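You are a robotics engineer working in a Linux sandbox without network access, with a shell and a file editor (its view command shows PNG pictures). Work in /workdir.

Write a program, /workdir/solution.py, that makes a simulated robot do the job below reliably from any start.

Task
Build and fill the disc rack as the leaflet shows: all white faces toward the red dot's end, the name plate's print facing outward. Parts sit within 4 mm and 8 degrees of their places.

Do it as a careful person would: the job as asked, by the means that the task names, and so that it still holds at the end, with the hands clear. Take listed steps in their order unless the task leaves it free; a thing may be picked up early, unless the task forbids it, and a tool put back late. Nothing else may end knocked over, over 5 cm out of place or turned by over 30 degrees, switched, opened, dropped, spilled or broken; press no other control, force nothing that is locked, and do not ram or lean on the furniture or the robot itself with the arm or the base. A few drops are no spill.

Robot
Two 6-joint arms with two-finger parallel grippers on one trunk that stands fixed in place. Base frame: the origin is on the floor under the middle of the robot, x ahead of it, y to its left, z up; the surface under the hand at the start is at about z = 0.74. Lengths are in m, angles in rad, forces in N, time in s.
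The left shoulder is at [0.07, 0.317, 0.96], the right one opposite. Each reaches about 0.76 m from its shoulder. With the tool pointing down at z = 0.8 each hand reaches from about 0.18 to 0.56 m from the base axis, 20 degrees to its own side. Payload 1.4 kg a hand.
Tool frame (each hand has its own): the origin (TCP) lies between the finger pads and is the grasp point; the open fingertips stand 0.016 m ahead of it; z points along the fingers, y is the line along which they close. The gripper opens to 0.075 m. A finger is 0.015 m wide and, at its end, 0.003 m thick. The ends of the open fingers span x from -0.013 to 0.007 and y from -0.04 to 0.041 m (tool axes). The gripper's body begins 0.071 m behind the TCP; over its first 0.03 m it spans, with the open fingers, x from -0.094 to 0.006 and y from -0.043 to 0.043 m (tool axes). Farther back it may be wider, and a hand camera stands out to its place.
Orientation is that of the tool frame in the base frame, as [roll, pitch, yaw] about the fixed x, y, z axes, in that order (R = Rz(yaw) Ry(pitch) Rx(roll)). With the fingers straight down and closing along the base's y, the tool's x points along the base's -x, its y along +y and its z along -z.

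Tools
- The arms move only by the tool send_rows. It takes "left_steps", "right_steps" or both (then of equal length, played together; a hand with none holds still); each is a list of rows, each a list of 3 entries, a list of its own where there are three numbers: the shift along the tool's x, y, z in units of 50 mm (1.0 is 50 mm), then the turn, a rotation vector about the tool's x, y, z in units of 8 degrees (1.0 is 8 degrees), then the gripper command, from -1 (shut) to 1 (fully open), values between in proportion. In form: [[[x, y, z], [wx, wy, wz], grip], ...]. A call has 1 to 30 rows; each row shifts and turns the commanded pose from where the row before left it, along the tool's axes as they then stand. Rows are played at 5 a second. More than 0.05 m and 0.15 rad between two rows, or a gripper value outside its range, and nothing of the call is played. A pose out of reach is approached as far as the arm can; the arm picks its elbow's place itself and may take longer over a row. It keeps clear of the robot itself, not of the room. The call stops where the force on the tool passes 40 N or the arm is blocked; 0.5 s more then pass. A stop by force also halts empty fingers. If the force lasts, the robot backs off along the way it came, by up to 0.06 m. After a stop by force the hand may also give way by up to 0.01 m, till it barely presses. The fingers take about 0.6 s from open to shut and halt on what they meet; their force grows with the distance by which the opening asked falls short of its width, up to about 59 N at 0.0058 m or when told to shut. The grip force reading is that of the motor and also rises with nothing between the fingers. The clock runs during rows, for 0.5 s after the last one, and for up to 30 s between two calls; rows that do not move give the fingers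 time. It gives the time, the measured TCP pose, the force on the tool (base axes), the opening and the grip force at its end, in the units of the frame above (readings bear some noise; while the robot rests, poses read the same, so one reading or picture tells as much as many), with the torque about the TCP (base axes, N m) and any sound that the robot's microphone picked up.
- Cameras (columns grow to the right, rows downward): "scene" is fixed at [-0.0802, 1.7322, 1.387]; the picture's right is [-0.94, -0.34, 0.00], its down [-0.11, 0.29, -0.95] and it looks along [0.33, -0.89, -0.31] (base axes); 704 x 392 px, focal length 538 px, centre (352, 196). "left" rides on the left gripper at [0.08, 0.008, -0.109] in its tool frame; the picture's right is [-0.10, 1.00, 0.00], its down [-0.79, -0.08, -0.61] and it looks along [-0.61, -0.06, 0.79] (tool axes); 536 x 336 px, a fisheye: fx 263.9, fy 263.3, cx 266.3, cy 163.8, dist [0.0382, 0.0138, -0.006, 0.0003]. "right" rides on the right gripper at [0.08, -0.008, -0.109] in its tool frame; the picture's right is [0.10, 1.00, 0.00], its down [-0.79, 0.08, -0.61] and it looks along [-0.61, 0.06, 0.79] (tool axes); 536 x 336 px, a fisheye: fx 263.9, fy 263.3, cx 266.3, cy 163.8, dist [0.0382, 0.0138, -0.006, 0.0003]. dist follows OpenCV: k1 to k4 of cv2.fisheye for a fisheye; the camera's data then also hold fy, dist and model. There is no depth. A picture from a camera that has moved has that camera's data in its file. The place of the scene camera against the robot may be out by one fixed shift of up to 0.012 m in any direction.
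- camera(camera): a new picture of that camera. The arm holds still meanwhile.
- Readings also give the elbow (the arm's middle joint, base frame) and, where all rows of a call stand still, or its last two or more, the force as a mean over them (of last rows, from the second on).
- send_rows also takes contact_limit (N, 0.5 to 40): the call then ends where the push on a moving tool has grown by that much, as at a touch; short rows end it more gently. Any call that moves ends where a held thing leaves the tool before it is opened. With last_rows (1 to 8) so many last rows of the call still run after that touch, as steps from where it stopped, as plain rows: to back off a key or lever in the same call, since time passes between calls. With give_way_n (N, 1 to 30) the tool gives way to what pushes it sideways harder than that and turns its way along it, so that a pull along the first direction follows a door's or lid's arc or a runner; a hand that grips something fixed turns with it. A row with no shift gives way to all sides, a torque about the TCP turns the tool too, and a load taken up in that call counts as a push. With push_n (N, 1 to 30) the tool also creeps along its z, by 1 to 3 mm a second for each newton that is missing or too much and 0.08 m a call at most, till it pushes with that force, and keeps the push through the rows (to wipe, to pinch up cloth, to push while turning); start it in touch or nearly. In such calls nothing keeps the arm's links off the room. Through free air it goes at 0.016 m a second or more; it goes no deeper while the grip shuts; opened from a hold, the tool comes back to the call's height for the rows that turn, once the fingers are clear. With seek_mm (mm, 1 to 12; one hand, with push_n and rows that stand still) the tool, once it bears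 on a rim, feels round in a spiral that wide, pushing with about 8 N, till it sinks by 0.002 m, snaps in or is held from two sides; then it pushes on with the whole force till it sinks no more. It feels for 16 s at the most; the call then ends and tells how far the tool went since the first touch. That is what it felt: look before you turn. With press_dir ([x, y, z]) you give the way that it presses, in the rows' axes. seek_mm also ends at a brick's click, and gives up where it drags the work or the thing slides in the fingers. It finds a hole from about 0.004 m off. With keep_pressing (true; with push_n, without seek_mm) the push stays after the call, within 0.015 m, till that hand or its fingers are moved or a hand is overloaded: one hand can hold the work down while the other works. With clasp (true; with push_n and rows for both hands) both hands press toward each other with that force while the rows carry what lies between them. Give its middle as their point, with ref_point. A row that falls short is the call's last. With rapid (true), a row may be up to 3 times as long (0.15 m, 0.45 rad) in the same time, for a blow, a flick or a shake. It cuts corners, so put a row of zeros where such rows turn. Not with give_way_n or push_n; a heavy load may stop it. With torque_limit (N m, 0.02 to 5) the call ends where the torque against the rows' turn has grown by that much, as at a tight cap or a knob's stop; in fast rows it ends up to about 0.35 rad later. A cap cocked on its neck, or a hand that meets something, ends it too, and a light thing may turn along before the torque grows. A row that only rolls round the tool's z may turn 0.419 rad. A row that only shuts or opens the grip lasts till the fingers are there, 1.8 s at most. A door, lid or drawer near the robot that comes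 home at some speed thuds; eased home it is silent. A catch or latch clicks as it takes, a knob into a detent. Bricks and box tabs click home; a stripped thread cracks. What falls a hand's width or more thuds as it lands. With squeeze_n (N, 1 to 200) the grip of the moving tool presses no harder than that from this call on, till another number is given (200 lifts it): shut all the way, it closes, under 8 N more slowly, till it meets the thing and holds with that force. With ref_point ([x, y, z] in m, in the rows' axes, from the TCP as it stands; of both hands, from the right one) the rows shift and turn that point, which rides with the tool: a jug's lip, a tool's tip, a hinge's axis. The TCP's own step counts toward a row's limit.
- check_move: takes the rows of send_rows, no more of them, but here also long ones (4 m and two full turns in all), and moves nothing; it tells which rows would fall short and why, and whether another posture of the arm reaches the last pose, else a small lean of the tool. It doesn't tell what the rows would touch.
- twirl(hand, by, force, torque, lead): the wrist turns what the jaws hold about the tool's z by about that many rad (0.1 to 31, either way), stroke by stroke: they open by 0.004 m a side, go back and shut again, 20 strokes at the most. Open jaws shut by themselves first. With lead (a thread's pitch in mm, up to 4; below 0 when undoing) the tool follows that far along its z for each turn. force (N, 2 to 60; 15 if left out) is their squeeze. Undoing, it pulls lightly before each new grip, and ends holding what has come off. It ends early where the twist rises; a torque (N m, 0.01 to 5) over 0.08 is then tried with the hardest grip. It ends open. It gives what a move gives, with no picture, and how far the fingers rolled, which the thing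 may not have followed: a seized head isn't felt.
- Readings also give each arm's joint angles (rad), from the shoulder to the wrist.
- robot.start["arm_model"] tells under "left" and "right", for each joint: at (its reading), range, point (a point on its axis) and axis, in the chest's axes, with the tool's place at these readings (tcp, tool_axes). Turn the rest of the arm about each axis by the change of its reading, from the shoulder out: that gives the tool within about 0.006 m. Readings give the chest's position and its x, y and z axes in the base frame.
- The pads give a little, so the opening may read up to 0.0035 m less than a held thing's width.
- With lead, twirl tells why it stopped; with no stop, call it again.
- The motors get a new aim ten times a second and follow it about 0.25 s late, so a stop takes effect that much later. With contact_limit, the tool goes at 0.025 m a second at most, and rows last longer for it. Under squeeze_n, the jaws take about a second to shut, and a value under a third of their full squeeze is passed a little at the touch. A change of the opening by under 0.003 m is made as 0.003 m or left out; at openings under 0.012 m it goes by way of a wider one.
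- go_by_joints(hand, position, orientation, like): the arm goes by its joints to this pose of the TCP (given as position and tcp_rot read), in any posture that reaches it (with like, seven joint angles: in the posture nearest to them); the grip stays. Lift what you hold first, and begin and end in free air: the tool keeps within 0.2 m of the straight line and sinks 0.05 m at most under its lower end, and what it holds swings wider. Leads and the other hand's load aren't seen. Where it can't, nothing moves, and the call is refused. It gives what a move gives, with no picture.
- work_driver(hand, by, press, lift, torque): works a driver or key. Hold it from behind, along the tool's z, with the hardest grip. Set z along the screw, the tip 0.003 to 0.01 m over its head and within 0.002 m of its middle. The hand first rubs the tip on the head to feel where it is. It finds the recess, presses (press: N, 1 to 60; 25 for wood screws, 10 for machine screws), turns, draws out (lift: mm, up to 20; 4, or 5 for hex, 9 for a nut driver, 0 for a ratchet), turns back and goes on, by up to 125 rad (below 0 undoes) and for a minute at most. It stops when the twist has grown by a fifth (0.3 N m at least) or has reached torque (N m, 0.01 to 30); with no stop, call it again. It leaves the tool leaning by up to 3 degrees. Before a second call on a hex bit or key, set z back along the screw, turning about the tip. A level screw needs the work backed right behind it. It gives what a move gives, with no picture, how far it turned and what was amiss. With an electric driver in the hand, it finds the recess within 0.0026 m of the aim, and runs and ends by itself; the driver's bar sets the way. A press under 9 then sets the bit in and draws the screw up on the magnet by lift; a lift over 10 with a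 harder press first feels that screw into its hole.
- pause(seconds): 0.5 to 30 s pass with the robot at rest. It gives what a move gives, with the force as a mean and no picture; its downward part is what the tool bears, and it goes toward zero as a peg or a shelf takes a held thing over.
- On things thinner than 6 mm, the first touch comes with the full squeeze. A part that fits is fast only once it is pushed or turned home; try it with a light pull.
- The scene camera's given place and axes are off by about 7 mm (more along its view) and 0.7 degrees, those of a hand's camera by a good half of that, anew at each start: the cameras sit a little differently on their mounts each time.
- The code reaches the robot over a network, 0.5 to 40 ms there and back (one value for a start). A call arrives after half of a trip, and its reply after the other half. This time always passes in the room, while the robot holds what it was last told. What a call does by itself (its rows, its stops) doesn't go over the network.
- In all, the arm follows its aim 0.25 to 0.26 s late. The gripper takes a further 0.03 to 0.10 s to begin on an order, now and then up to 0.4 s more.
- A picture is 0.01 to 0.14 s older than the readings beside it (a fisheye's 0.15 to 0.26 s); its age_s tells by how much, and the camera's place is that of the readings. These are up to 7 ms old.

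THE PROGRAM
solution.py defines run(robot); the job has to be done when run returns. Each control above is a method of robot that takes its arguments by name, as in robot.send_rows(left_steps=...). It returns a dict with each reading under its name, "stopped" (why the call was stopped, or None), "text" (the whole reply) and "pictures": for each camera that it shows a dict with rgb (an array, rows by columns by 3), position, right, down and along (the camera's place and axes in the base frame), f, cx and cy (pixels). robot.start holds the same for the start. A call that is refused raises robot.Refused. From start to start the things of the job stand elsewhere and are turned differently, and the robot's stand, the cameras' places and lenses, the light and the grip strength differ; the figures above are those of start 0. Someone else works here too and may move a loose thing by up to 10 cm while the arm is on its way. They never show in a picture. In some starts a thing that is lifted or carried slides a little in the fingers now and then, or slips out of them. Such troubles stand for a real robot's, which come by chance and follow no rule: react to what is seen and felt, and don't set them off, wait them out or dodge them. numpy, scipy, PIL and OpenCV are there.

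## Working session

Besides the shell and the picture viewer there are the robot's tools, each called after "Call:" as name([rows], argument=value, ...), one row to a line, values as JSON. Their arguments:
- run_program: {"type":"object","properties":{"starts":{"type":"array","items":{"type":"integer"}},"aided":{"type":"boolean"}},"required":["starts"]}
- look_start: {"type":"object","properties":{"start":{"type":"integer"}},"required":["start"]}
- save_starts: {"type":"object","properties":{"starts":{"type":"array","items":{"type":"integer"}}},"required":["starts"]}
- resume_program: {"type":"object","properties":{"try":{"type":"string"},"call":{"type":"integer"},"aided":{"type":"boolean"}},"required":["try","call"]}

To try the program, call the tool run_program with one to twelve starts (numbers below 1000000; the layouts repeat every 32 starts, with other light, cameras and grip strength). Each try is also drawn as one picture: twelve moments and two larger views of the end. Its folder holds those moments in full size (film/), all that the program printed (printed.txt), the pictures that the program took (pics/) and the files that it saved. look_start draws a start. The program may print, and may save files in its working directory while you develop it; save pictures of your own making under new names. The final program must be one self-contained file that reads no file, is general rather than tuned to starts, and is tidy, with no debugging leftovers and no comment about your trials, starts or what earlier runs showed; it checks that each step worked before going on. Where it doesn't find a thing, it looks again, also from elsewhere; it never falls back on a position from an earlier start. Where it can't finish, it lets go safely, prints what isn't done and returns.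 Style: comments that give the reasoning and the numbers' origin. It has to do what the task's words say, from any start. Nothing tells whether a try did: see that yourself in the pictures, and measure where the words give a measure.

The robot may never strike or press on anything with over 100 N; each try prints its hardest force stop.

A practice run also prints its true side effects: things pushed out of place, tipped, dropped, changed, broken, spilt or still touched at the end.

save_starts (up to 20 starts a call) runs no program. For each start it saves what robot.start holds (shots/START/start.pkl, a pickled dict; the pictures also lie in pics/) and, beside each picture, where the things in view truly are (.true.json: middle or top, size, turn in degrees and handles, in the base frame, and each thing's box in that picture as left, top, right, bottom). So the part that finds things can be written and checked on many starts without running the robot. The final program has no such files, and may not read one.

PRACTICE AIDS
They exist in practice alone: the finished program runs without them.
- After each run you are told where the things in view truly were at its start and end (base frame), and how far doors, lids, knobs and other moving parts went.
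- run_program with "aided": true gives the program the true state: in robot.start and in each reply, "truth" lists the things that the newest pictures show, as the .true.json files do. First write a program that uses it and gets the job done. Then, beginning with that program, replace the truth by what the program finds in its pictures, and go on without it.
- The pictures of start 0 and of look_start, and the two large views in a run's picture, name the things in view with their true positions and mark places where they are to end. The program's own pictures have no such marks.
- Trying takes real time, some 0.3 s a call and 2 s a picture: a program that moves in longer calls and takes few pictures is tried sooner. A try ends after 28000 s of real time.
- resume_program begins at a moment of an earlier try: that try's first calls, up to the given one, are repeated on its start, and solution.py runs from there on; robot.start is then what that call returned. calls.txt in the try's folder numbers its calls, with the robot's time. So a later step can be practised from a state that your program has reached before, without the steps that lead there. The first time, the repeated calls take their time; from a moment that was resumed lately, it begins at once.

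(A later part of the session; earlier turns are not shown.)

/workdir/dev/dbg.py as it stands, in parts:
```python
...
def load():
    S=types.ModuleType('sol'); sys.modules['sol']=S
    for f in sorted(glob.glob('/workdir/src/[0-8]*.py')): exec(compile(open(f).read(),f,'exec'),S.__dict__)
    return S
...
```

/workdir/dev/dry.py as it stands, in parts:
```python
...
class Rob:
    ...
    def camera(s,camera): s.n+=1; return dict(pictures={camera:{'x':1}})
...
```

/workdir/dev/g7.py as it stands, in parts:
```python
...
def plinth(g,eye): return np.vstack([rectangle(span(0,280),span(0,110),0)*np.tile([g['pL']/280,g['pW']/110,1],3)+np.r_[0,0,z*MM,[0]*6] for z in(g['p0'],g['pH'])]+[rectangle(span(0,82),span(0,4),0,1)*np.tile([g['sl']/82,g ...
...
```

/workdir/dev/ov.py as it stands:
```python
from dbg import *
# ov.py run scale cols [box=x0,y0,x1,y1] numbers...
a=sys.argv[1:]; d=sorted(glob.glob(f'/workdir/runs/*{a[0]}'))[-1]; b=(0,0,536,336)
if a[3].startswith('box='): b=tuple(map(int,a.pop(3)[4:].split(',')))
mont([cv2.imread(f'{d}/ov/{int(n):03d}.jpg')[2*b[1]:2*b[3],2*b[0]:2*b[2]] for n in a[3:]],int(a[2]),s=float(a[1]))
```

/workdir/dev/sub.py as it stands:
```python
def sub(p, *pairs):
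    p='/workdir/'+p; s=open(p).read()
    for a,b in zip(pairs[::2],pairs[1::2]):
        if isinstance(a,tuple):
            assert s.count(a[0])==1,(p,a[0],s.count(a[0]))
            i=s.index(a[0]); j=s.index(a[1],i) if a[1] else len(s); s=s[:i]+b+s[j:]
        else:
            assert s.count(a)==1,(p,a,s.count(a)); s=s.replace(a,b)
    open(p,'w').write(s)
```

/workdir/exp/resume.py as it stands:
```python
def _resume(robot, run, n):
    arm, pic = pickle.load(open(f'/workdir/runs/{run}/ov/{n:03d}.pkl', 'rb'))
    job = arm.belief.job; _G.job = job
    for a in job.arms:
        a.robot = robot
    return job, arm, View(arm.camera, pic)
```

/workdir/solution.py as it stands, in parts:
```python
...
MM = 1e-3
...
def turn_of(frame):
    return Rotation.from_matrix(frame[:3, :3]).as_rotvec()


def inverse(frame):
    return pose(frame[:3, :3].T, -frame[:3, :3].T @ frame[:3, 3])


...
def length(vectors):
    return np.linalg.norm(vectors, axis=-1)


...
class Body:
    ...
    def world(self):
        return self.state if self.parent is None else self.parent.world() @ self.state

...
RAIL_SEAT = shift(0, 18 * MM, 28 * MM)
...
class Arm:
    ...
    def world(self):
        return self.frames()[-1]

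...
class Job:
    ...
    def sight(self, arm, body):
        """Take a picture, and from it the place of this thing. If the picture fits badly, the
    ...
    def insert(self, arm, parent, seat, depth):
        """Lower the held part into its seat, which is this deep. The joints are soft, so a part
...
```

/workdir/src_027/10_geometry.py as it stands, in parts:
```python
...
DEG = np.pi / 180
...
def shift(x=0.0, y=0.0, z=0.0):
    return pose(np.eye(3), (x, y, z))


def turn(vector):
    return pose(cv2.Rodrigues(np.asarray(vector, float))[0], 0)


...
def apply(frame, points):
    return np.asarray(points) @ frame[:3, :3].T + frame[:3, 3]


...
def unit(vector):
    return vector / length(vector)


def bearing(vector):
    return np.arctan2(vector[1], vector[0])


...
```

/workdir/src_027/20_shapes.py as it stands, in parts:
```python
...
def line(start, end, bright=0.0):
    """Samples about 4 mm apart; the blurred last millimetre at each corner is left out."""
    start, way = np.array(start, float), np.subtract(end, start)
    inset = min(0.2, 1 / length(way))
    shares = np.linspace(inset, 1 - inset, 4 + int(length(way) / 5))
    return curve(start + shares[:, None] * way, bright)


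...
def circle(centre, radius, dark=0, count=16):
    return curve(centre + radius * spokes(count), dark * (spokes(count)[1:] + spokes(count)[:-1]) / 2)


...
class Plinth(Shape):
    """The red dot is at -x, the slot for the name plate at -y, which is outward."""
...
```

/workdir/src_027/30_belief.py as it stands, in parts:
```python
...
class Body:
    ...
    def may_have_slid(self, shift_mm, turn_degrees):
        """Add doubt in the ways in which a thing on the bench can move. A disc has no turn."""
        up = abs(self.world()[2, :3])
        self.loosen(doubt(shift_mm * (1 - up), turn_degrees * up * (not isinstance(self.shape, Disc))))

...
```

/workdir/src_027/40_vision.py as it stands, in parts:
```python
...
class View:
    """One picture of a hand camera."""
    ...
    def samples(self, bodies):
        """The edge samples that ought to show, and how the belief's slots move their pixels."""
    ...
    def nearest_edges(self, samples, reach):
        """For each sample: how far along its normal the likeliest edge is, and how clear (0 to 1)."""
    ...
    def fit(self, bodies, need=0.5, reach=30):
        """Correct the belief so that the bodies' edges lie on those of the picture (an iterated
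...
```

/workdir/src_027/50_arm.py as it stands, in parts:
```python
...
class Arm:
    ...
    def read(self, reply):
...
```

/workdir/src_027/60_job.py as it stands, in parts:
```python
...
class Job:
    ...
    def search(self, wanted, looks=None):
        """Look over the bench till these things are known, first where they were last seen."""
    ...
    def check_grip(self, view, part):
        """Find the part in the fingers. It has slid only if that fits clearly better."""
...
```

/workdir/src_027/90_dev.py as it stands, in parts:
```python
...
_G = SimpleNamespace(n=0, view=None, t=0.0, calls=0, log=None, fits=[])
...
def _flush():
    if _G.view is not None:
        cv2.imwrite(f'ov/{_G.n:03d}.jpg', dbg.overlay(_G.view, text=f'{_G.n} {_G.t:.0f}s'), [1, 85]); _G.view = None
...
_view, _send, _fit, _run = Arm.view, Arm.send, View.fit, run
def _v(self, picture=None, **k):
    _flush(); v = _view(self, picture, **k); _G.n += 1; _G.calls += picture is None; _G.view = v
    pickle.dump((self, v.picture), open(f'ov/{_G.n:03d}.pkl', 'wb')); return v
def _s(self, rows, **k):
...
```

View /workdir/v/m.png

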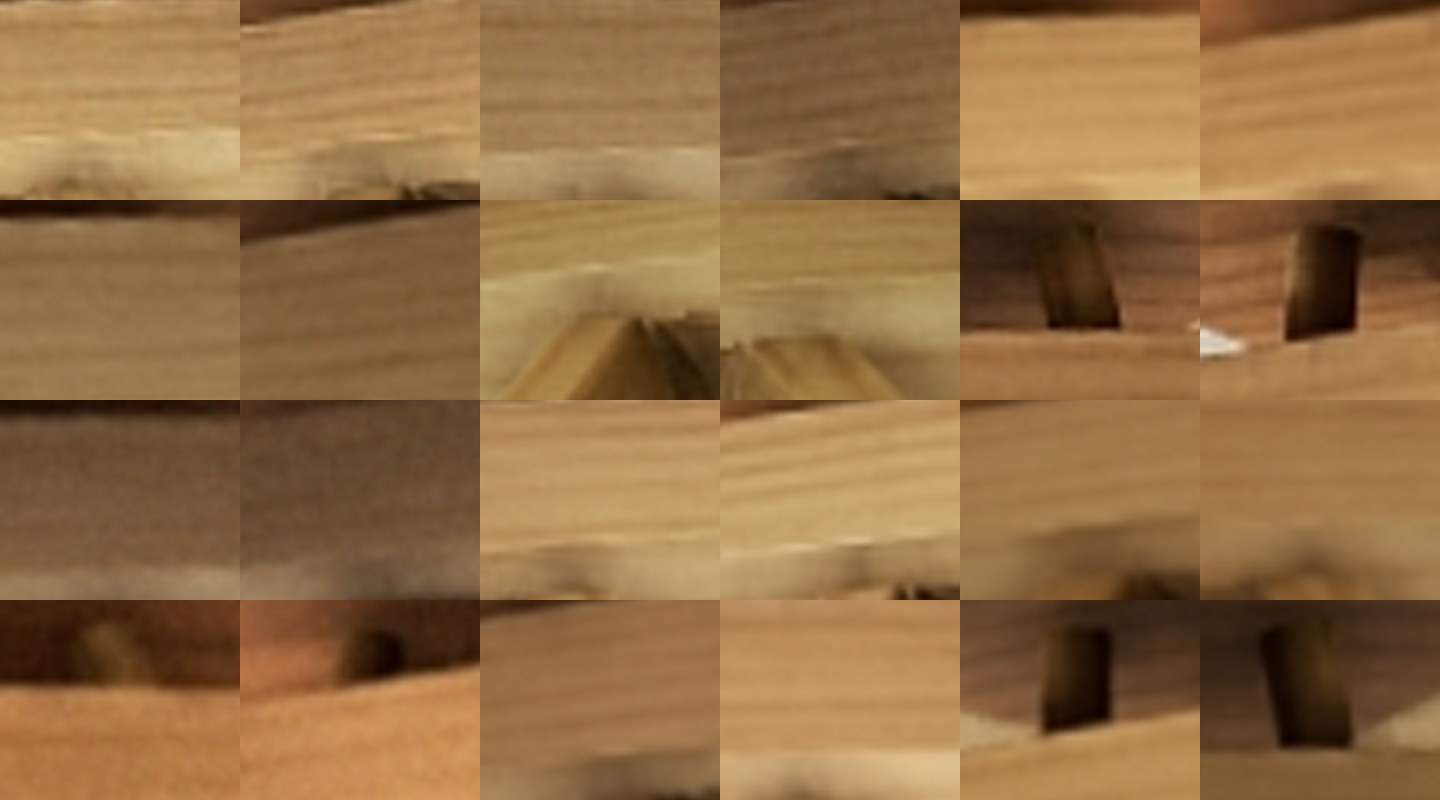

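```bash
cd /workdir && cat exp/resume.py; ls exp; head -c 900 shots/18/pics/*left.true.json; grep -n "" runs/027_start178/calls.txt | sed -n '105,118p' | cut -c1-120
```

```text
def _resume(robot, run, n):
    arm, pic = pickle.load(open(f'/workdir/runs/{run}/ov/{n:03d}.pkl', 'rb'))
    job = arm.belief.job; _G.job = job
    for a in job.arms:
        a.robot = robot
    return job, arm, View(arm.camera, pic)
drag.py
drag2.py
drop.py
f2.py
f3.py
fplot.py
fric.py
resume.py
sing.py
stall.py
t.py
{"time_s": 0.0, "things": [{"name": "rack plinth", "centre": [0.625, -0.082, 0.761], "size": [0.28, 0.11, 0.042], "yaw": 46.0, "tilt": 0, "foot_top_z": [0.74, 0.782], "box": [31, 175, 131, 252]}, {"name": "rack rail", "centre": [0.445, -0.042, 0.764], "size": [0.236, 0.04, 0.048], "yaw": -136.0, "tilt": 0, "foot_top_z": [0.74, 0.788], "box": [12, 118, 104, 198]}, {"name": "divider", "centre": [0.6, 0.188, 0.767], "size": [0.008, 0.03, 0.042], "yaw": -136.0, "tilt": 0, "foot_top_z": [0.746, 0.788]}, {"name": "divider", "centre": [0.574, 0.163, 0.767], "size": [0.008, 0.03, 0.042], "yaw": -136.0, "tilt": 0, "foot_top_z": [0.746, 0.788], "box": [141, 198, 155, 219]}, {"name": "divider", "centre": [0.548, 0.138, 0.767], "size": [0.008, 0.03, 0.042], "yaw": -136.0, "tilt": 0, "foot_top_z": [0.746, 0.788], "box": [127, 191, 141, 211]}, {"name": "divider", "centre": [0.522, 0.113, 0.767], "size105:105 157.3 s send_rows
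106:106 158.7 s send_rows
107:107 160.0 s send_rows
108:108 163.9 s send_rows
109:109 164.9 s send_rows
110:110 164.9 s camera
111:111 166.5 s send_rows
112:112 167.5 s send_rows
113:113 167.5 s camera
114:114 170.1 s send_rows
115:115 170.1 s camera
116:116 171.3 s send_rows
117:117 172.3 s send_rows
118:118 173.2 s send_rows
```

```bash
cd /workdir && python3 - <<'EOF'
import sys; sys.path.insert(0,'dev')
from sub import sub
sub('src/90_dev.py',"""    _flush(); v = _view(self, picture, **k); _G.n += 1; _G.calls += picture is None; _G.view = v
""","""    _flush(); _G.calls += picture is None
    if picture is None:
        r = self.robot.camera(camera=self.name); picture = r['pictures'][self.name]; picture['truth'] = r.get('truth')
    v = _view(self, picture, **k); _G.n += 1; _G.view = v
""")
EOF
cat > exp/r18.py <<'EOF'
def _run(robot):
    job, arm, view = _resume(robot, '027_start178', 28)
    job.sight(arm, job.plinth)
    rail = job.rail
    guise = min((RAIL_SEAT @ s for s in rail.symmetries), key=lambda g: length(turn_of(inverse(job.plinth.world() @ g) @ rail.world())))
    try:
        job.insert(arm, job.plinth, guise, 14 * MM)
        print('in')
    except Setback as e:
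        print(e)
EOF
./build.sh && cat exp/resume.py exp/r18.py >> solution.py
```

```text
1912 solution.py
```

Call:
resume_program(try="027_start178", call=110, aided=true)

```text
start 178: the program ran to its end; ended at 257 s after 106 calls; force stops 0; side effects: rack rail is still touched; picture: runs/028_start178/film.png
truly, at the start (base frame, m): rack plinth middle [0.625, -0.082, 0.761], turned 46.0 degrees; rack rail middle [0.445, -0.042, 0.764], turned -136.0 degrees; divider middle [0.6, 0.188, 0.767], turned -136.0 degrees; divider middle [0.574, 0.163, 0.767], turned -136.0 degrees; divider middle [0.548, 0.138, 0.767], turned -136.0 degrees; divider middle [0.522, 0.113, 0.767], turned -136.0 degrees; divider middle [0.646, 0.14, 0.767], turned -136.0 degrees; divider middle [0.62, 0.115, 0.767], turned -136.0 degrees; divider middle [0.594, 0.09, 0.767], turned -136.0 degrees; name plate middle [0.644, 0.064, 0.761], turned -136.0 degrees; show disc middle [0.286, -0.388, 0.745], turned -125.0 degrees; show disc middle [0.247, -0.232, 0.745], turned -151.0 degrees; show disc middle [0.261, -0.029, 0.745], turned 28.0 degrees; show disc middle [0.436, -0.153, 0.745], turned -134.0 degrees; show disc middle [0.354, -0.343, 0.745], turned -159.0 degrees; show disc middle [0.514, -0.416, 0.745], turned -131.0 degrees
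truly, at the end (base frame, m): rack plinth middle [0.625, -0.082, 0.761], turned 46.0 degrees; rack rail middle [0.616, -0.065, 0.808], turned -135.0 degrees; divider middle [0.6, 0.188, 0.767], turned -136.0 degrees; divider middle [0.574, 0.163, 0.767], turned -136.0 degrees; divider middle [0.548, 0.138, 0.767], turned -136.0 degrees; divider middle [0.522, 0.113, 0.767], turned -136.0 degrees; divider middle [0.646, 0.14, 0.767], turned -136.0 degrees; divider middle [0.62, 0.115, 0.767], turned -136.0 degrees; divider middle [0.594, 0.09, 0.767], turned -136.0 degrees; name plate middle [0.644, 0.064, 0.761], turned -136.0 degrees; show disc middle [0.286, -0.388, 0.745], turned -125.0 degrees; show disc middle [0.247, -0.232, 0.745], turned -151.0 degrees; show disc middle [0.261, -0.029, 0.745], turned 28.0 degrees; show disc middle [0.326, 0.037, 0.745], turned -102.0 degrees; show disc middle [0.354, -0.343, 0.745], turned -159.0 degrees; show disc middle [0.514, -0.416, 0.745], turned -131.0 degrees
the rail does not go in
robot 257s, real 148s, cpu 14s, 41 pictures
```

```bash
cd /workdir/dev && cat > tr.py <<'EOF'
from dbg import *
import re
S=load(); from sol import *
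d='/workdir/runs/'+sys.argv[1]
for l in open(d+'/log.txt'):
    n=int(re.search(r' p(\d+)',l)[1])
    arm,pic=pickle.load(open(f'{d}/ov/{n:03d}.pkl','rb')); job=arm.belief.job
    t=pic['truth']; t=t['things'] if isinstance(t,dict) else t
    th={x['name']:x for x in t}
    P,R=th['rack plinth'],th['rack rail']
    Pw=shift(*P['centre'])@turn(Z*P['yaw']*DEG)@shift(z=-.021)
    tru=apply(inverse(Pw),R['centre'])/MM-(0,18,66)
    v=View(arm.camera,pic); job.plinth.may_have_slid(.7,.2); s=v.fit([job.plinth]); job.check_grip(v,job.rail)
    rel=inverse(job.plinth.world())@job.rail.world()
    bel=apply(rel,Z*.024)/MM-(0,18,66)
    print(n,l.split()[3],'true',tru.round(1),(R['yaw']-P['yaw']+90)%180-90,R['tilt'],'err',(bel-tru).round(1),'yaw',round((bearing(rel[:,0])/DEG+90)%180-90,1),round(s,2), 'plinth err',((job.plinth.world()-Pw)[:3,3]/MM).round(1), (turn_of(inverse(Pw)@job.plinth.world())/DEG).round(1))
EOF
python3 tr.py 028_start178
```

```text
2 aim true [-0.4  1.1 32. ] 0.0 0 err [ 0.2 -0.4 -0.2] yaw 0.1 0.86 plinth err [-2.   1.2 -0. ] [ 0.   0.  -0.3]
3 aim true [ 0.3 -1.   8. ] 0.0 1 err [-0.4 -0.1 -0.6] yaw 0.3 0.81 plinth err [-1.8  1.4 -0. ] [ 0.   0.  -0.6]
4 aim true [0.3 0.4 3. ] 0.0 1 err [-1.6 -0.6 -0.9] yaw 0.4 0.95 plinth err [-1.1  1.9 -0. ] [ 0.   0.  -0.8]
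5 aim true [1.  1.1 3. ] -1.0 1 err [-1.7 -0.5  0.3] yaw -0.0 0.93 plinth err [-1.1  2.5 -0. ] [ 0.   0.  -1.1]
6 A true [ 1.7 -1.1  0. ] -1.0 2 err [-2.5 -0.7 -0.2] yaw 0.1 0.91 plinth err [-0.9  2.7 -0. ] [ 0.   0.  -1.2]
7 aim true [ 3.1 -1.1  7. ] -1.0 1 err [-2.6 -0.  -0.4] yaw -0.0 0.79 plinth err [-0.3  1.8 -0. ] [ 0.  0. -1.]
8 aim true [2.5 1.1 2. ] -1.0 1 err [-2.7 -0.2 -0.6] yaw 0.1 0.88 plinth err [-0.4  1.9 -0. ] [-0.   0.  -1.1]
9 aim true [3.1 0.3 3. ] -1.0 1 err [-3.3 -0.7  0.3] yaw 0.2 0.95 plinth err [-0.4  2.3 -0. ] [-0.   0.  -1.2]
10 A true [ 3.8 -4.6  0. ] -1.0 2 err [-3.7 -0.5 -0. ] yaw -0.2 0.9 plinth err [-0.6  2.7 -0. ] [-0.   0.  -1.2]
11 R true [ 3.1 -5.3  0. ] -1.0 3 err [-3.2 -0.6 -0. ] yaw -0.2 0.89 plinth err [-0.4  2.7 -0. ] [-0.   0.  -1.3]
12 aim true [1.8 1.8 1. ] -1.0 1 err [-2.8 -0.9 -0.2] yaw -0.1 0.92 plinth err [-0.   2.8 -0. ] [-0.   0.  -1.2]
13 aim true [2.5 1.1 3. ] -1.0 1 err [-3.4 -0.4 -0.6] yaw 0.1 0.88 plinth err [ 0.3  3.2 -0. ] [-0.   0.  -1.2]
14 aim true [2.5 1.1 5. ] -1.0 1 err [-3.5 -0.3 -0.7] yaw 0.2 0.9 plinth err [ 0.5  3.4 -0. ] [-0.   0.  -1.4]
15 A true [ 5.2 -1.8  0. ] -1.0 2 err [-3.6 -1.   0.1] yaw 0.4 0.89 plinth err [ 0.5  3.5 -0. ] [-0.   0.  -1.4]
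16 aim true [3.9 2.4 4. ] -1.0 1 err [-3.4 -0.6  0.3] yaw 0.2 0.9 plinth err [ 0.4  2.9 -0. ] [-0.   0.  -1.5]
17 aim true [4.6 1.7 1. ] -1.0 1 err [-4.6 -0.6 -0.6] yaw 0.2 0.86 plinth err [ 0.4  2.6 -0. ] [-0.   0.  -1.7]
18 aim true [3.2 1.7 4. ] -1.0 1 err [-3.6 -0.9 -0.4] yaw 0.2 0.92 plinth err [ 0.2  2.5 -0. ] [-0.   0.  -1.7]
19 A true [ 3.1 -5.3  1. ] -2.0 2 err [-4.4  0.1 -0.2] yaw -0.4 0.89 plinth err [ 0.5  2.6 -0. ] [-0.   0.  -1.7]
20 aim true [1.8 1.8 4. ] -2.0 1 err [-3.9 -0.4 -0.6] yaw -0.2 0.92 plinth err [ 0.8  3.1 -0. ] [-0.   0.  -1.6]
21 aim true [2.5 1.1 4. ] -2.0 1 err [-3.7 -1.5  0.1] yaw -0.0 0.87 plinth err [ 1.1  3.6 -0. ] [-0.   0.  -1.6]
22 aim true [3.9 1.  4. ] -1.0 1 err [-4.8 -0.8 -0.3] yaw 0.2 0.89 plinth err [ 1.7  4.1 -0. ] [-0.   0.  -1.7]
23 aim true [5.3 1.  4. ] -1.0 1 err [-4.6 -0.4  0.1] yaw 0.3 0.9 plinth err [ 1.9  4.4 -0. ] [-0.   0.  -1.8]
24 A true [ 7.3 -2.6  1. ] -1.0 2 err [-4.5 -0.6 -0.7] yaw 0.3 0.91 plinth err [ 1.8  4.5 -0. ] [-0.   0.  -1.8]
25 aim true [6.  1.7 6. ] -2.0 1 err [-5.  -0.9 -0.6] yaw 0.1 0.89 plinth err [ 1.9  3.6 -0. ] [-0.   0.  -1.9]
26 aim true [ 4.5 -1.1  7. ] -2.0 1 err [-4.8 -0.2  0.4] yaw -0.2 0.71 plinth err [ 2.2  3.4 -0. ] [-0.   0.  -1.7]
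27 aim true [3.9 1.  4. ] -2.0 1 err [-4.7 -0.8 -0.5] yaw -0.1 0.9 plinth err [ 2.1  3.5 -0. ] [-0.   0.  -1.9]
28 A true [ 5.9 -5.4  0. ] -2.0 3 err [-4.4 -0.4  0.1] yaw -0.1 0.89 plinth err [ 1.9  3.4 -0. ] [-0.   0.  -1.8]
29 aim true [ 4.5 -1.1  7. ] -2.0 1 err [-4.4  0.3 -0.5] yaw -0.3 0.78 plinth err [ 2.3  3.  -0. ] [-0.   0.  -1.7]
30 aim true [ 3.8 -0.4  6. ] -1.0 1 err [-3.8 -0.6 -0.1] yaw 0.1 0.78 plinth err [ 2.2  3.1 -0. ] [-0.   0.  -1.6]
31 A true [ 5.9 -4.   0. ] -1.0 3 err [-4.3 -0.6  0. ] yaw 0.2 0.87 plinth err [ 1.8  3.3 -0. ] [-0.   0.  -1.7]
32 aim true [4.6 1.7 1. ] -1.0 1 err [-4.4 -0.3 -0.2] yaw 0.3 0.84 plinth err [ 2.1  3.3 -0. ] [-0.   0.  -1.8]
33 aim true [3.9 1.  4. ] -1.0 1 err [-4.5 -0.6 -0.1] yaw 0.3 0.92 plinth err [ 1.8  3.6 -0. ] [-0.   0.  -1.8]
34 A true [ 3.8 -1.8  1. ] -1.0 2 err [-5.1 -0.4 -0.7] yaw 0.3 0.85 plinth err [ 2.   3.7 -0. ] [-0.   0.  -1.8]
35 aim true [2.5 1.1 6. ] -2.0 1 err [-4.1 -0.1 -0.6] yaw -0.2 0.83 plinth err [ 2.4  3.5 -0. ] [-0.   0.  -1.7]
36 aim true [ 3.8 -0.4  5. ] -2.0 1 err [-4.4 -0.9  0.1] yaw -0.2 0.75 plinth err [ 2.4  3.6 -0. ] [-0.   0.  -1.7]
37 A true [ 6.5 -7.5  1. ] -2.0 3 err [-4.4 -0.1 -0.8] yaw 0.0 0.9 plinth err [ 2.4  3.7 -0. ] [-0.   0.  -1.6]
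38 aim true [5.3 2.4 1. ] -2.0 1 err [-4.5 -0.9 -0.6] yaw 0.0 0.84 plinth err [ 2.3  3.5 -0. ] [-0.   0.  -1.8]
39 aim true [ 4.5 -2.5 10. ] -2.0 2 err [-3.   0.   0.1] yaw -0.3 0.81 plinth err [ 2.2  2.1 -0. ] [-0.   0.  -1.4]
40 aim true [4.6 1.7 4. ] -2.0 1 err [-4.3 -0.8 -0.3] yaw -0.1 0.93 plinth err [ 1.6  2.4 -0. ] [-0.   0.  -1.5]
41 A true [ 5.9 -2.5  0. ] -1.0 2 err [-3.9 -0.7 -0.1] yaw 0.5 0.9 plinth err [ 1.5  2.6 -0. ] [-0.   0.  -1.6]
```

```bash
cd /workdir/dev && cat > tr2.py <<'EOF'
from dbg import *
import re
S=load(); from sol import *
d='/workdir/runs/028_start178'
rows=[(int(re.search(r' p(\d+)',l)[1]),l.split()[3]) for l in open(d+'/log.txt')]
D={n:pickle.load(open(f'{d}/ov/{n:03d}.pkl','rb')) for n,_ in rows}
def pegs(eye,rep):
    out=[]
    for x,side in product((-104,104),(-1,1)):
        c=np.array([x,18,0.]); n=unit(np.cross(Z,eye/MM-c))*side*4
        out+=[line(c+n+Z*28,c+n+Z*42)]*rep
    return out
def go(slide,rep,show=None,drop=None):
    Plinth.edges=lambda s,eye: np.vstack([s.outline if drop is None else s.outline[drop(s.outline)]]+pegs(eye,rep))
    arm,_=pickle.load(open(f'{d}/ov/002.pkl','rb')); job=arm.belief.job; E=[]
    for n,kind in rows:
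        if kind!='aim': continue
        a,pic=D[n]
        arm.read({'left_tcp_rot':Rotation.from_matrix(a.reading[:3,:3]).as_euler('xyz'),'left_position':a.reading[:3,3],'left_opening':a.opening,'left_force':a.force})
        t=pic['truth']; t=t['things'] if isinstance(t,dict) else t
        th={x['name']:x for x in t}; P,R=th['rack plinth'],th['rack rail']
        Pw=shift(*P['centre'])@turn(Z*P['yaw']*DEG)@shift(z=-.021)
        tru=apply(inverse(Pw),R['centre'])/MM
        v=arm.view(pic); job.plinth.may_have_slid(*slide); s=v.fit([job.plinth]); job.check_grip(v,job.rail)
        rel=inverse(job.plinth.world())@job.rail.world()
        E.append(np.r_[apply(rel,Z*.024)/MM-tru,s])
        if n==show:
            im=cv2.resize(pic['rgb'][:,:,::-1],None,fx=3.6,fy=3.6,interpolation=cv2.INTER_CUBIC)
            m=v.samples([job.plinth,job.rail]); o,c=v.nearest_edges(m,2)
            for p,nn,oo,cc in zip(m.pixels,m.normals,o,c):
                p0=(p+.5)*3.6; cv2.circle(im,tuple(p0.astype(int)),1,(0,255,0) if cc else (255,0,255),-1)
                if cc: cv2.line(im,tuple(p0.astype(int)),tuple((p0+nn*oo*25).astype(int)),(0,int(255*cc),255),1)
            cv2.imwrite('/workdir/v/m.png',im[:800])
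    E=np.array(E); print(slide,rep,'x',E[[0,1,2,3,5,8,12,18,26],0].round(1),'y',E[:,1].mean().round(1),E[:,1].std().round(1),'s',E[:,3].mean().round(2))
if __name__=='__main__':
    go((.7,.2),0); go((.7,.2),1); go((.7,.2),3); go((.3,.05),0); go((.3,.05),3); go((0,0),0); go((0,0),1,4)
EOF
python3 tr2.py
```

```text
(0.7, 0.2) 0 x [ 0.2 -0.4 -1.6 -1.7 -2.7 -3.5 -3.6 -4.8 -4.6] y -0.5 0.4 s 0.87
(0.7, 0.2) 1 x [ 0.6  0.1 -0.3 -0.  -0.4 -1.1 -0.1 -0.7 -0.5] y -0.5 0.4 s 0.83
(0.7, 0.2) 3 x [ 0.7  0.2 -0.1  0.3  0.1 -0.6  0.2 -0.4 -0.3] y -0.3 0.4 s 0.83
(0.3, 0.05) 0 x [ 0.3  0.1 -0.6 -0.7 -1.8 -2.6 -2.8 -3.9 -3.9] y -0.6 0.3 s 0.86
(0.3, 0.05) 3 x [ 0.7  0.3  0.   0.4  0.  -0.5  0.2 -0.4 -0.3] y -0.3 0.4 s 0.84
(0, 0) 0 x [ 0.3  0.2 -0.3 -0.4 -1.4 -2.1 -2.2 -3.1 -3.2] y -0.6 0.3 s 0.86
(0, 0) 1 x [ 0.7  0.3 -0.1  0.3 -0.3 -0.8 -0.1 -0.6 -0.4] y -0.5 0.4 s 0.83
```

View /workdir/v/m.png

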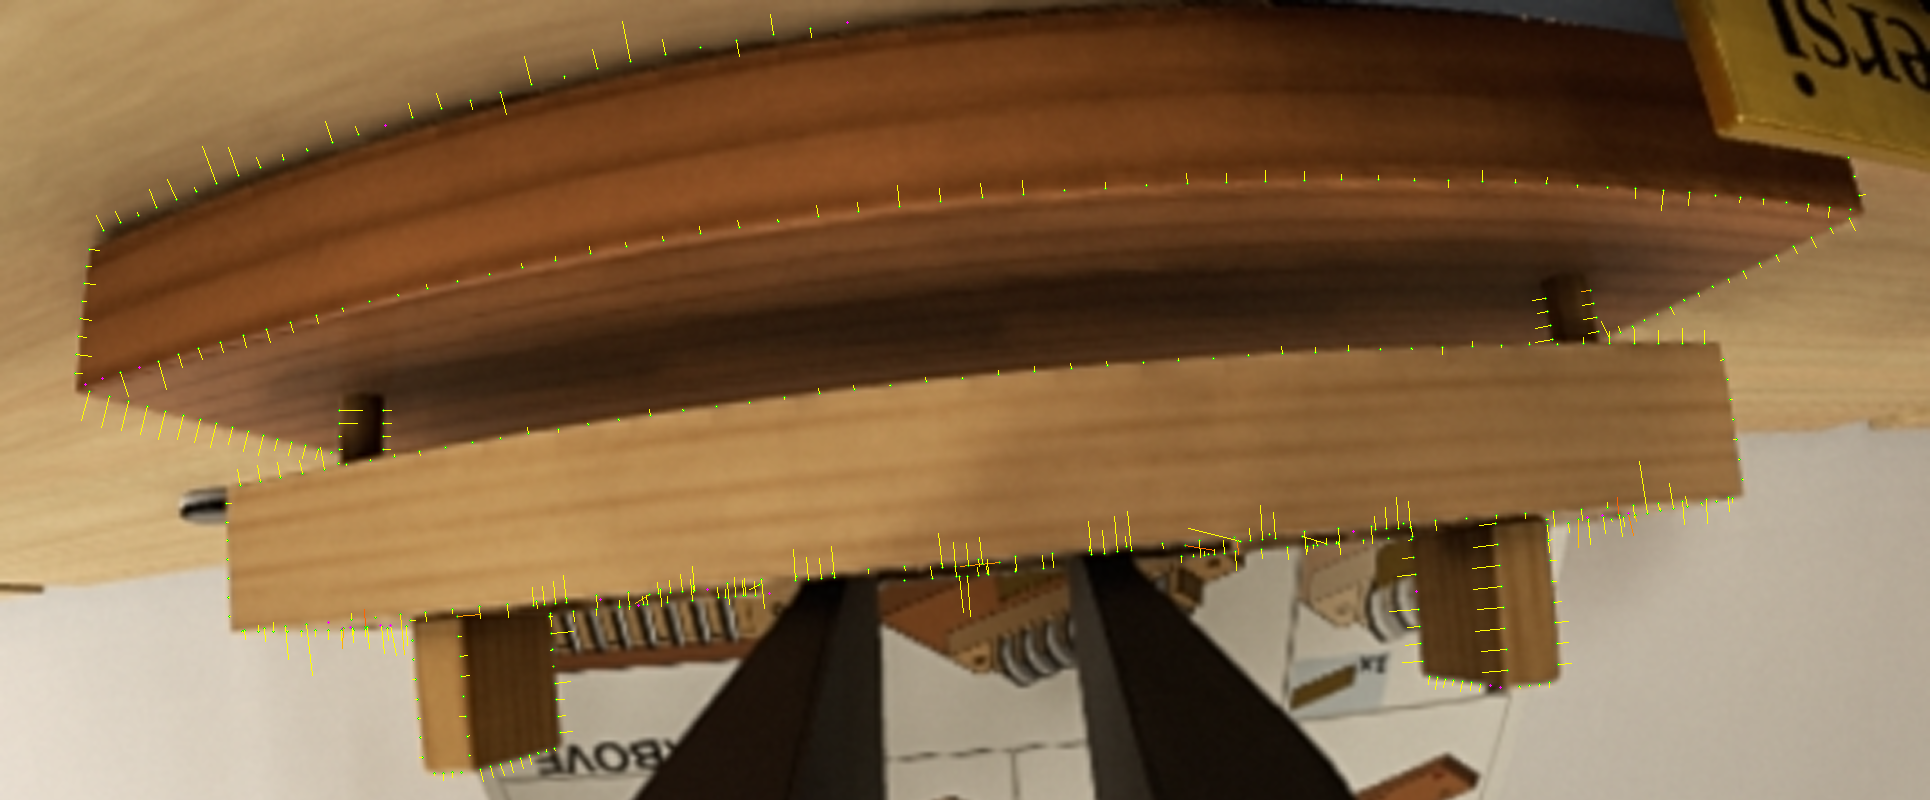

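```bash
cd /workdir/dev && python3 - <<'EOF'
import re,glob,numpy as np
for d in sorted(glob.glob('/workdir/runs/02[57]_*')):
    A={'pli':[],'hol':[]}
    for l in open(d+'/log.txt'):
        if ' aim ' in l or 'SEATED' in l:
            for k in A:
                v=[float(x) for x in re.findall(k+r':([\d.]+)',l)]
                if v: A[k].append(max(v))
    print(d[-12:],*[(k,np.quantile(v,[0,.05,.5]).round(2).tolist()) for k,v in A.items() if v])
EOF
grep -n "SETBACK" -B2 /workdir/runs/027_start142/log.txt | sed 's/  */ /g' | cut -c1-170 | head -30
```

```text
025_start128 ('pli', [0.81, 0.83, 0.86]) ('hol', [0.83, 0.85, 0.89])
025_start131 ('pli', [0.79, 0.82, 0.87]) ('hol', [0.84, 0.85, 0.88])
025_start132 ('pli', [0.69, 0.78, 0.84]) ('hol', [0.78, 0.79, 0.84])
025_start133 ('pli', [0.8, 0.81, 0.85]) ('hol', [0.8, 0.8, 0.84])
025_start135 ('pli', [0.8, 0.81, 0.85]) ('hol', [0.82, 0.82, 0.85])
025_start136 ('pli', [0.74, 0.76, 0.82]) ('hol', [0.79, 0.79, 0.84])
025_start137 ('pli', [0.75, 0.77, 0.82]) ('hol', [0.8, 0.81, 0.86])
025_start139 ('pli', [0.79, 0.79, 0.83]) ('hol', [0.81, 0.81, 0.86])
025_start143 ('pli', [0.76, 0.78, 0.84]) ('hol', [0.79, 0.81, 0.84])
025_start146 ('pli', [0.86, 0.86, 0.86])
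025_start147 ('pli', [0.74, 0.76, 0.81]) ('hol', [0.79, 0.8, 0.86])
025_start148 ('pli', [0.73, 0.76, 0.83]) ('hol', [0.78, 0.78, 0.81])
027_start129 ('pli', [0.8, 0.81, 0.86]) ('hol', [0.82, 0.82, 0.87])
027_start130 ('pli', [0.78, 0.8, 0.84]) ('hol', [0.82, 0.85, 0.89])
027_start134 ('pli', [0.74, 0.77, 0.81]) ('hol', [0.77, 0.78, 0.84])
027_start138 ('pli', [0.71, 0.76, 0.82]) ('hol', [0.82, 0.82, 0.86])
027_start140 ('pli', [0.81, 0.84, 0.87]) ('hol', [0.79, 0.81, 0.89])
027_start141 ('pli', [0.77, 0.83, 0.86]) ('hol', [0.8, 0.8, 0.85])
027_start142 ('pli', [0.62, 0.72, 0.78]) ('hol', [0.67, 0.69, 0.76])
027_start145 ('pli', [0.77, 0.77, 0.82]) ('hol', [0.83, 0.84, 0.88])
027_start149 ('pli', [0.73, 0.77, 0.81]) ('hol', [0.79, 0.8, 0.86])
027_start164 ('pli', [0.69, 0.76, 0.81]) ('hol', [0.75, 0.77, 0.82])
027_start165 ('pli', [0.73, 0.78, 0.84]) ('hol', [0.8, 0.82, 0.88])
027_start178 ('pli', [0.7, 0.75, 0.85])
254-854s c711 p237 aim name plate [ 0.9 -0.6 -0.7 -0.5 0.7 -0.3] hol:0.86
255-856s c714 p238 aim name plate [-0.9 0.3 -1.7 -0.3 0. -0. ] hol:0.84
256:863s c720 p239 SETBACK the plinth is not where it was pli:0.00 pli:0.00
--
258-868s c723 p240 PLAN name plate left 0 left 0.61 22 22 
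259-875s c726 p241 aim plinth [-1.3 1.6 -2.5 -0.2 -0.7 0.4] pli:0.62 pli:0.00 nam:0.96
260:878s c729 p242 SETBACK the plinth is not where it was pli:0.00 pli:0.00
--
262-883s c732 p243 PLAN name plate left 0 left 1.08 22 22 
263-889s c735 p244 aim plinth [-1.4 0.8 -1.1 -0.1 -0.1 0.4] pli:0.62 pli:0.00 nam:0.98
264:892s c738 p245 SETBACK the plinth is not where it was pli:0.00 pli:0.00
--
266-898s c741 p246 PLAN name plate left 0 left 1.55 22 22 
267-904s c744 p247 aim plinth [-1. -0.1 0.8 -0.3 0.3 0. ] pli:0.62 pli:0.00 nam:0.90
268:906s c746 p248 SETBACK the plinth is not where it was pli:0.00 pli:0.00
--
275-951s c769 p253 given [-0.3 -0.4 -1.2 -0.6 0. -0.3] nam:0.91
276-956s c772 p254 aim name plate [ 3.3 4.4 14.8 0.9 1.7 -1.1] nam:1.00
277:958s c775 p255 SETBACK the name plate is not where it was nam:0.00
--
289-1022s c812 p266 aim name plate [-0.5 -1.3 -1.4 0.3 0. 0.6] nam:1.00
290-1023s c814 p267 aim name plate [-0.2 -0.4 -1.6 0.1 -0. 0.6] nam:1.00
291:1030s c816 p267 SETBACK the fingers shut to 16 mm at the name plate 
292-1033s c818 p267 PLAN name plate right 0 left 0.67 16 2 
293-1037s c822 p268 given [ 0.9 0. -1. 0. -0.2 0. ] nam:0.00 nam:0.00
294:1040s c826 p269 SETBACK the name plate is not where it was nam:0.00
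295-1041s c827 p269 STOPPED stopped in row 3 (right hand): the arm was blocked (hand on the other arm); the commanded pose is now the measured one 
296:1041s c827 p269 SETBACK stopped in row 3 (right hand): the arm was blocked (hand on the other arm); the commanded pose is now the measured one 
297-1043s c829 p269 PLAN name plate right 0 left 0.67 16 2 
298-1047s c833 p270 given [ 0.9 0. -1. 0. -0.2 0. ] nam:0.00 nam:0.00
```

```bash
cd /workdir/dev && python3 ov.py 027_start142 0.9 2 241 242 267 268
```

```text
(no output)
```

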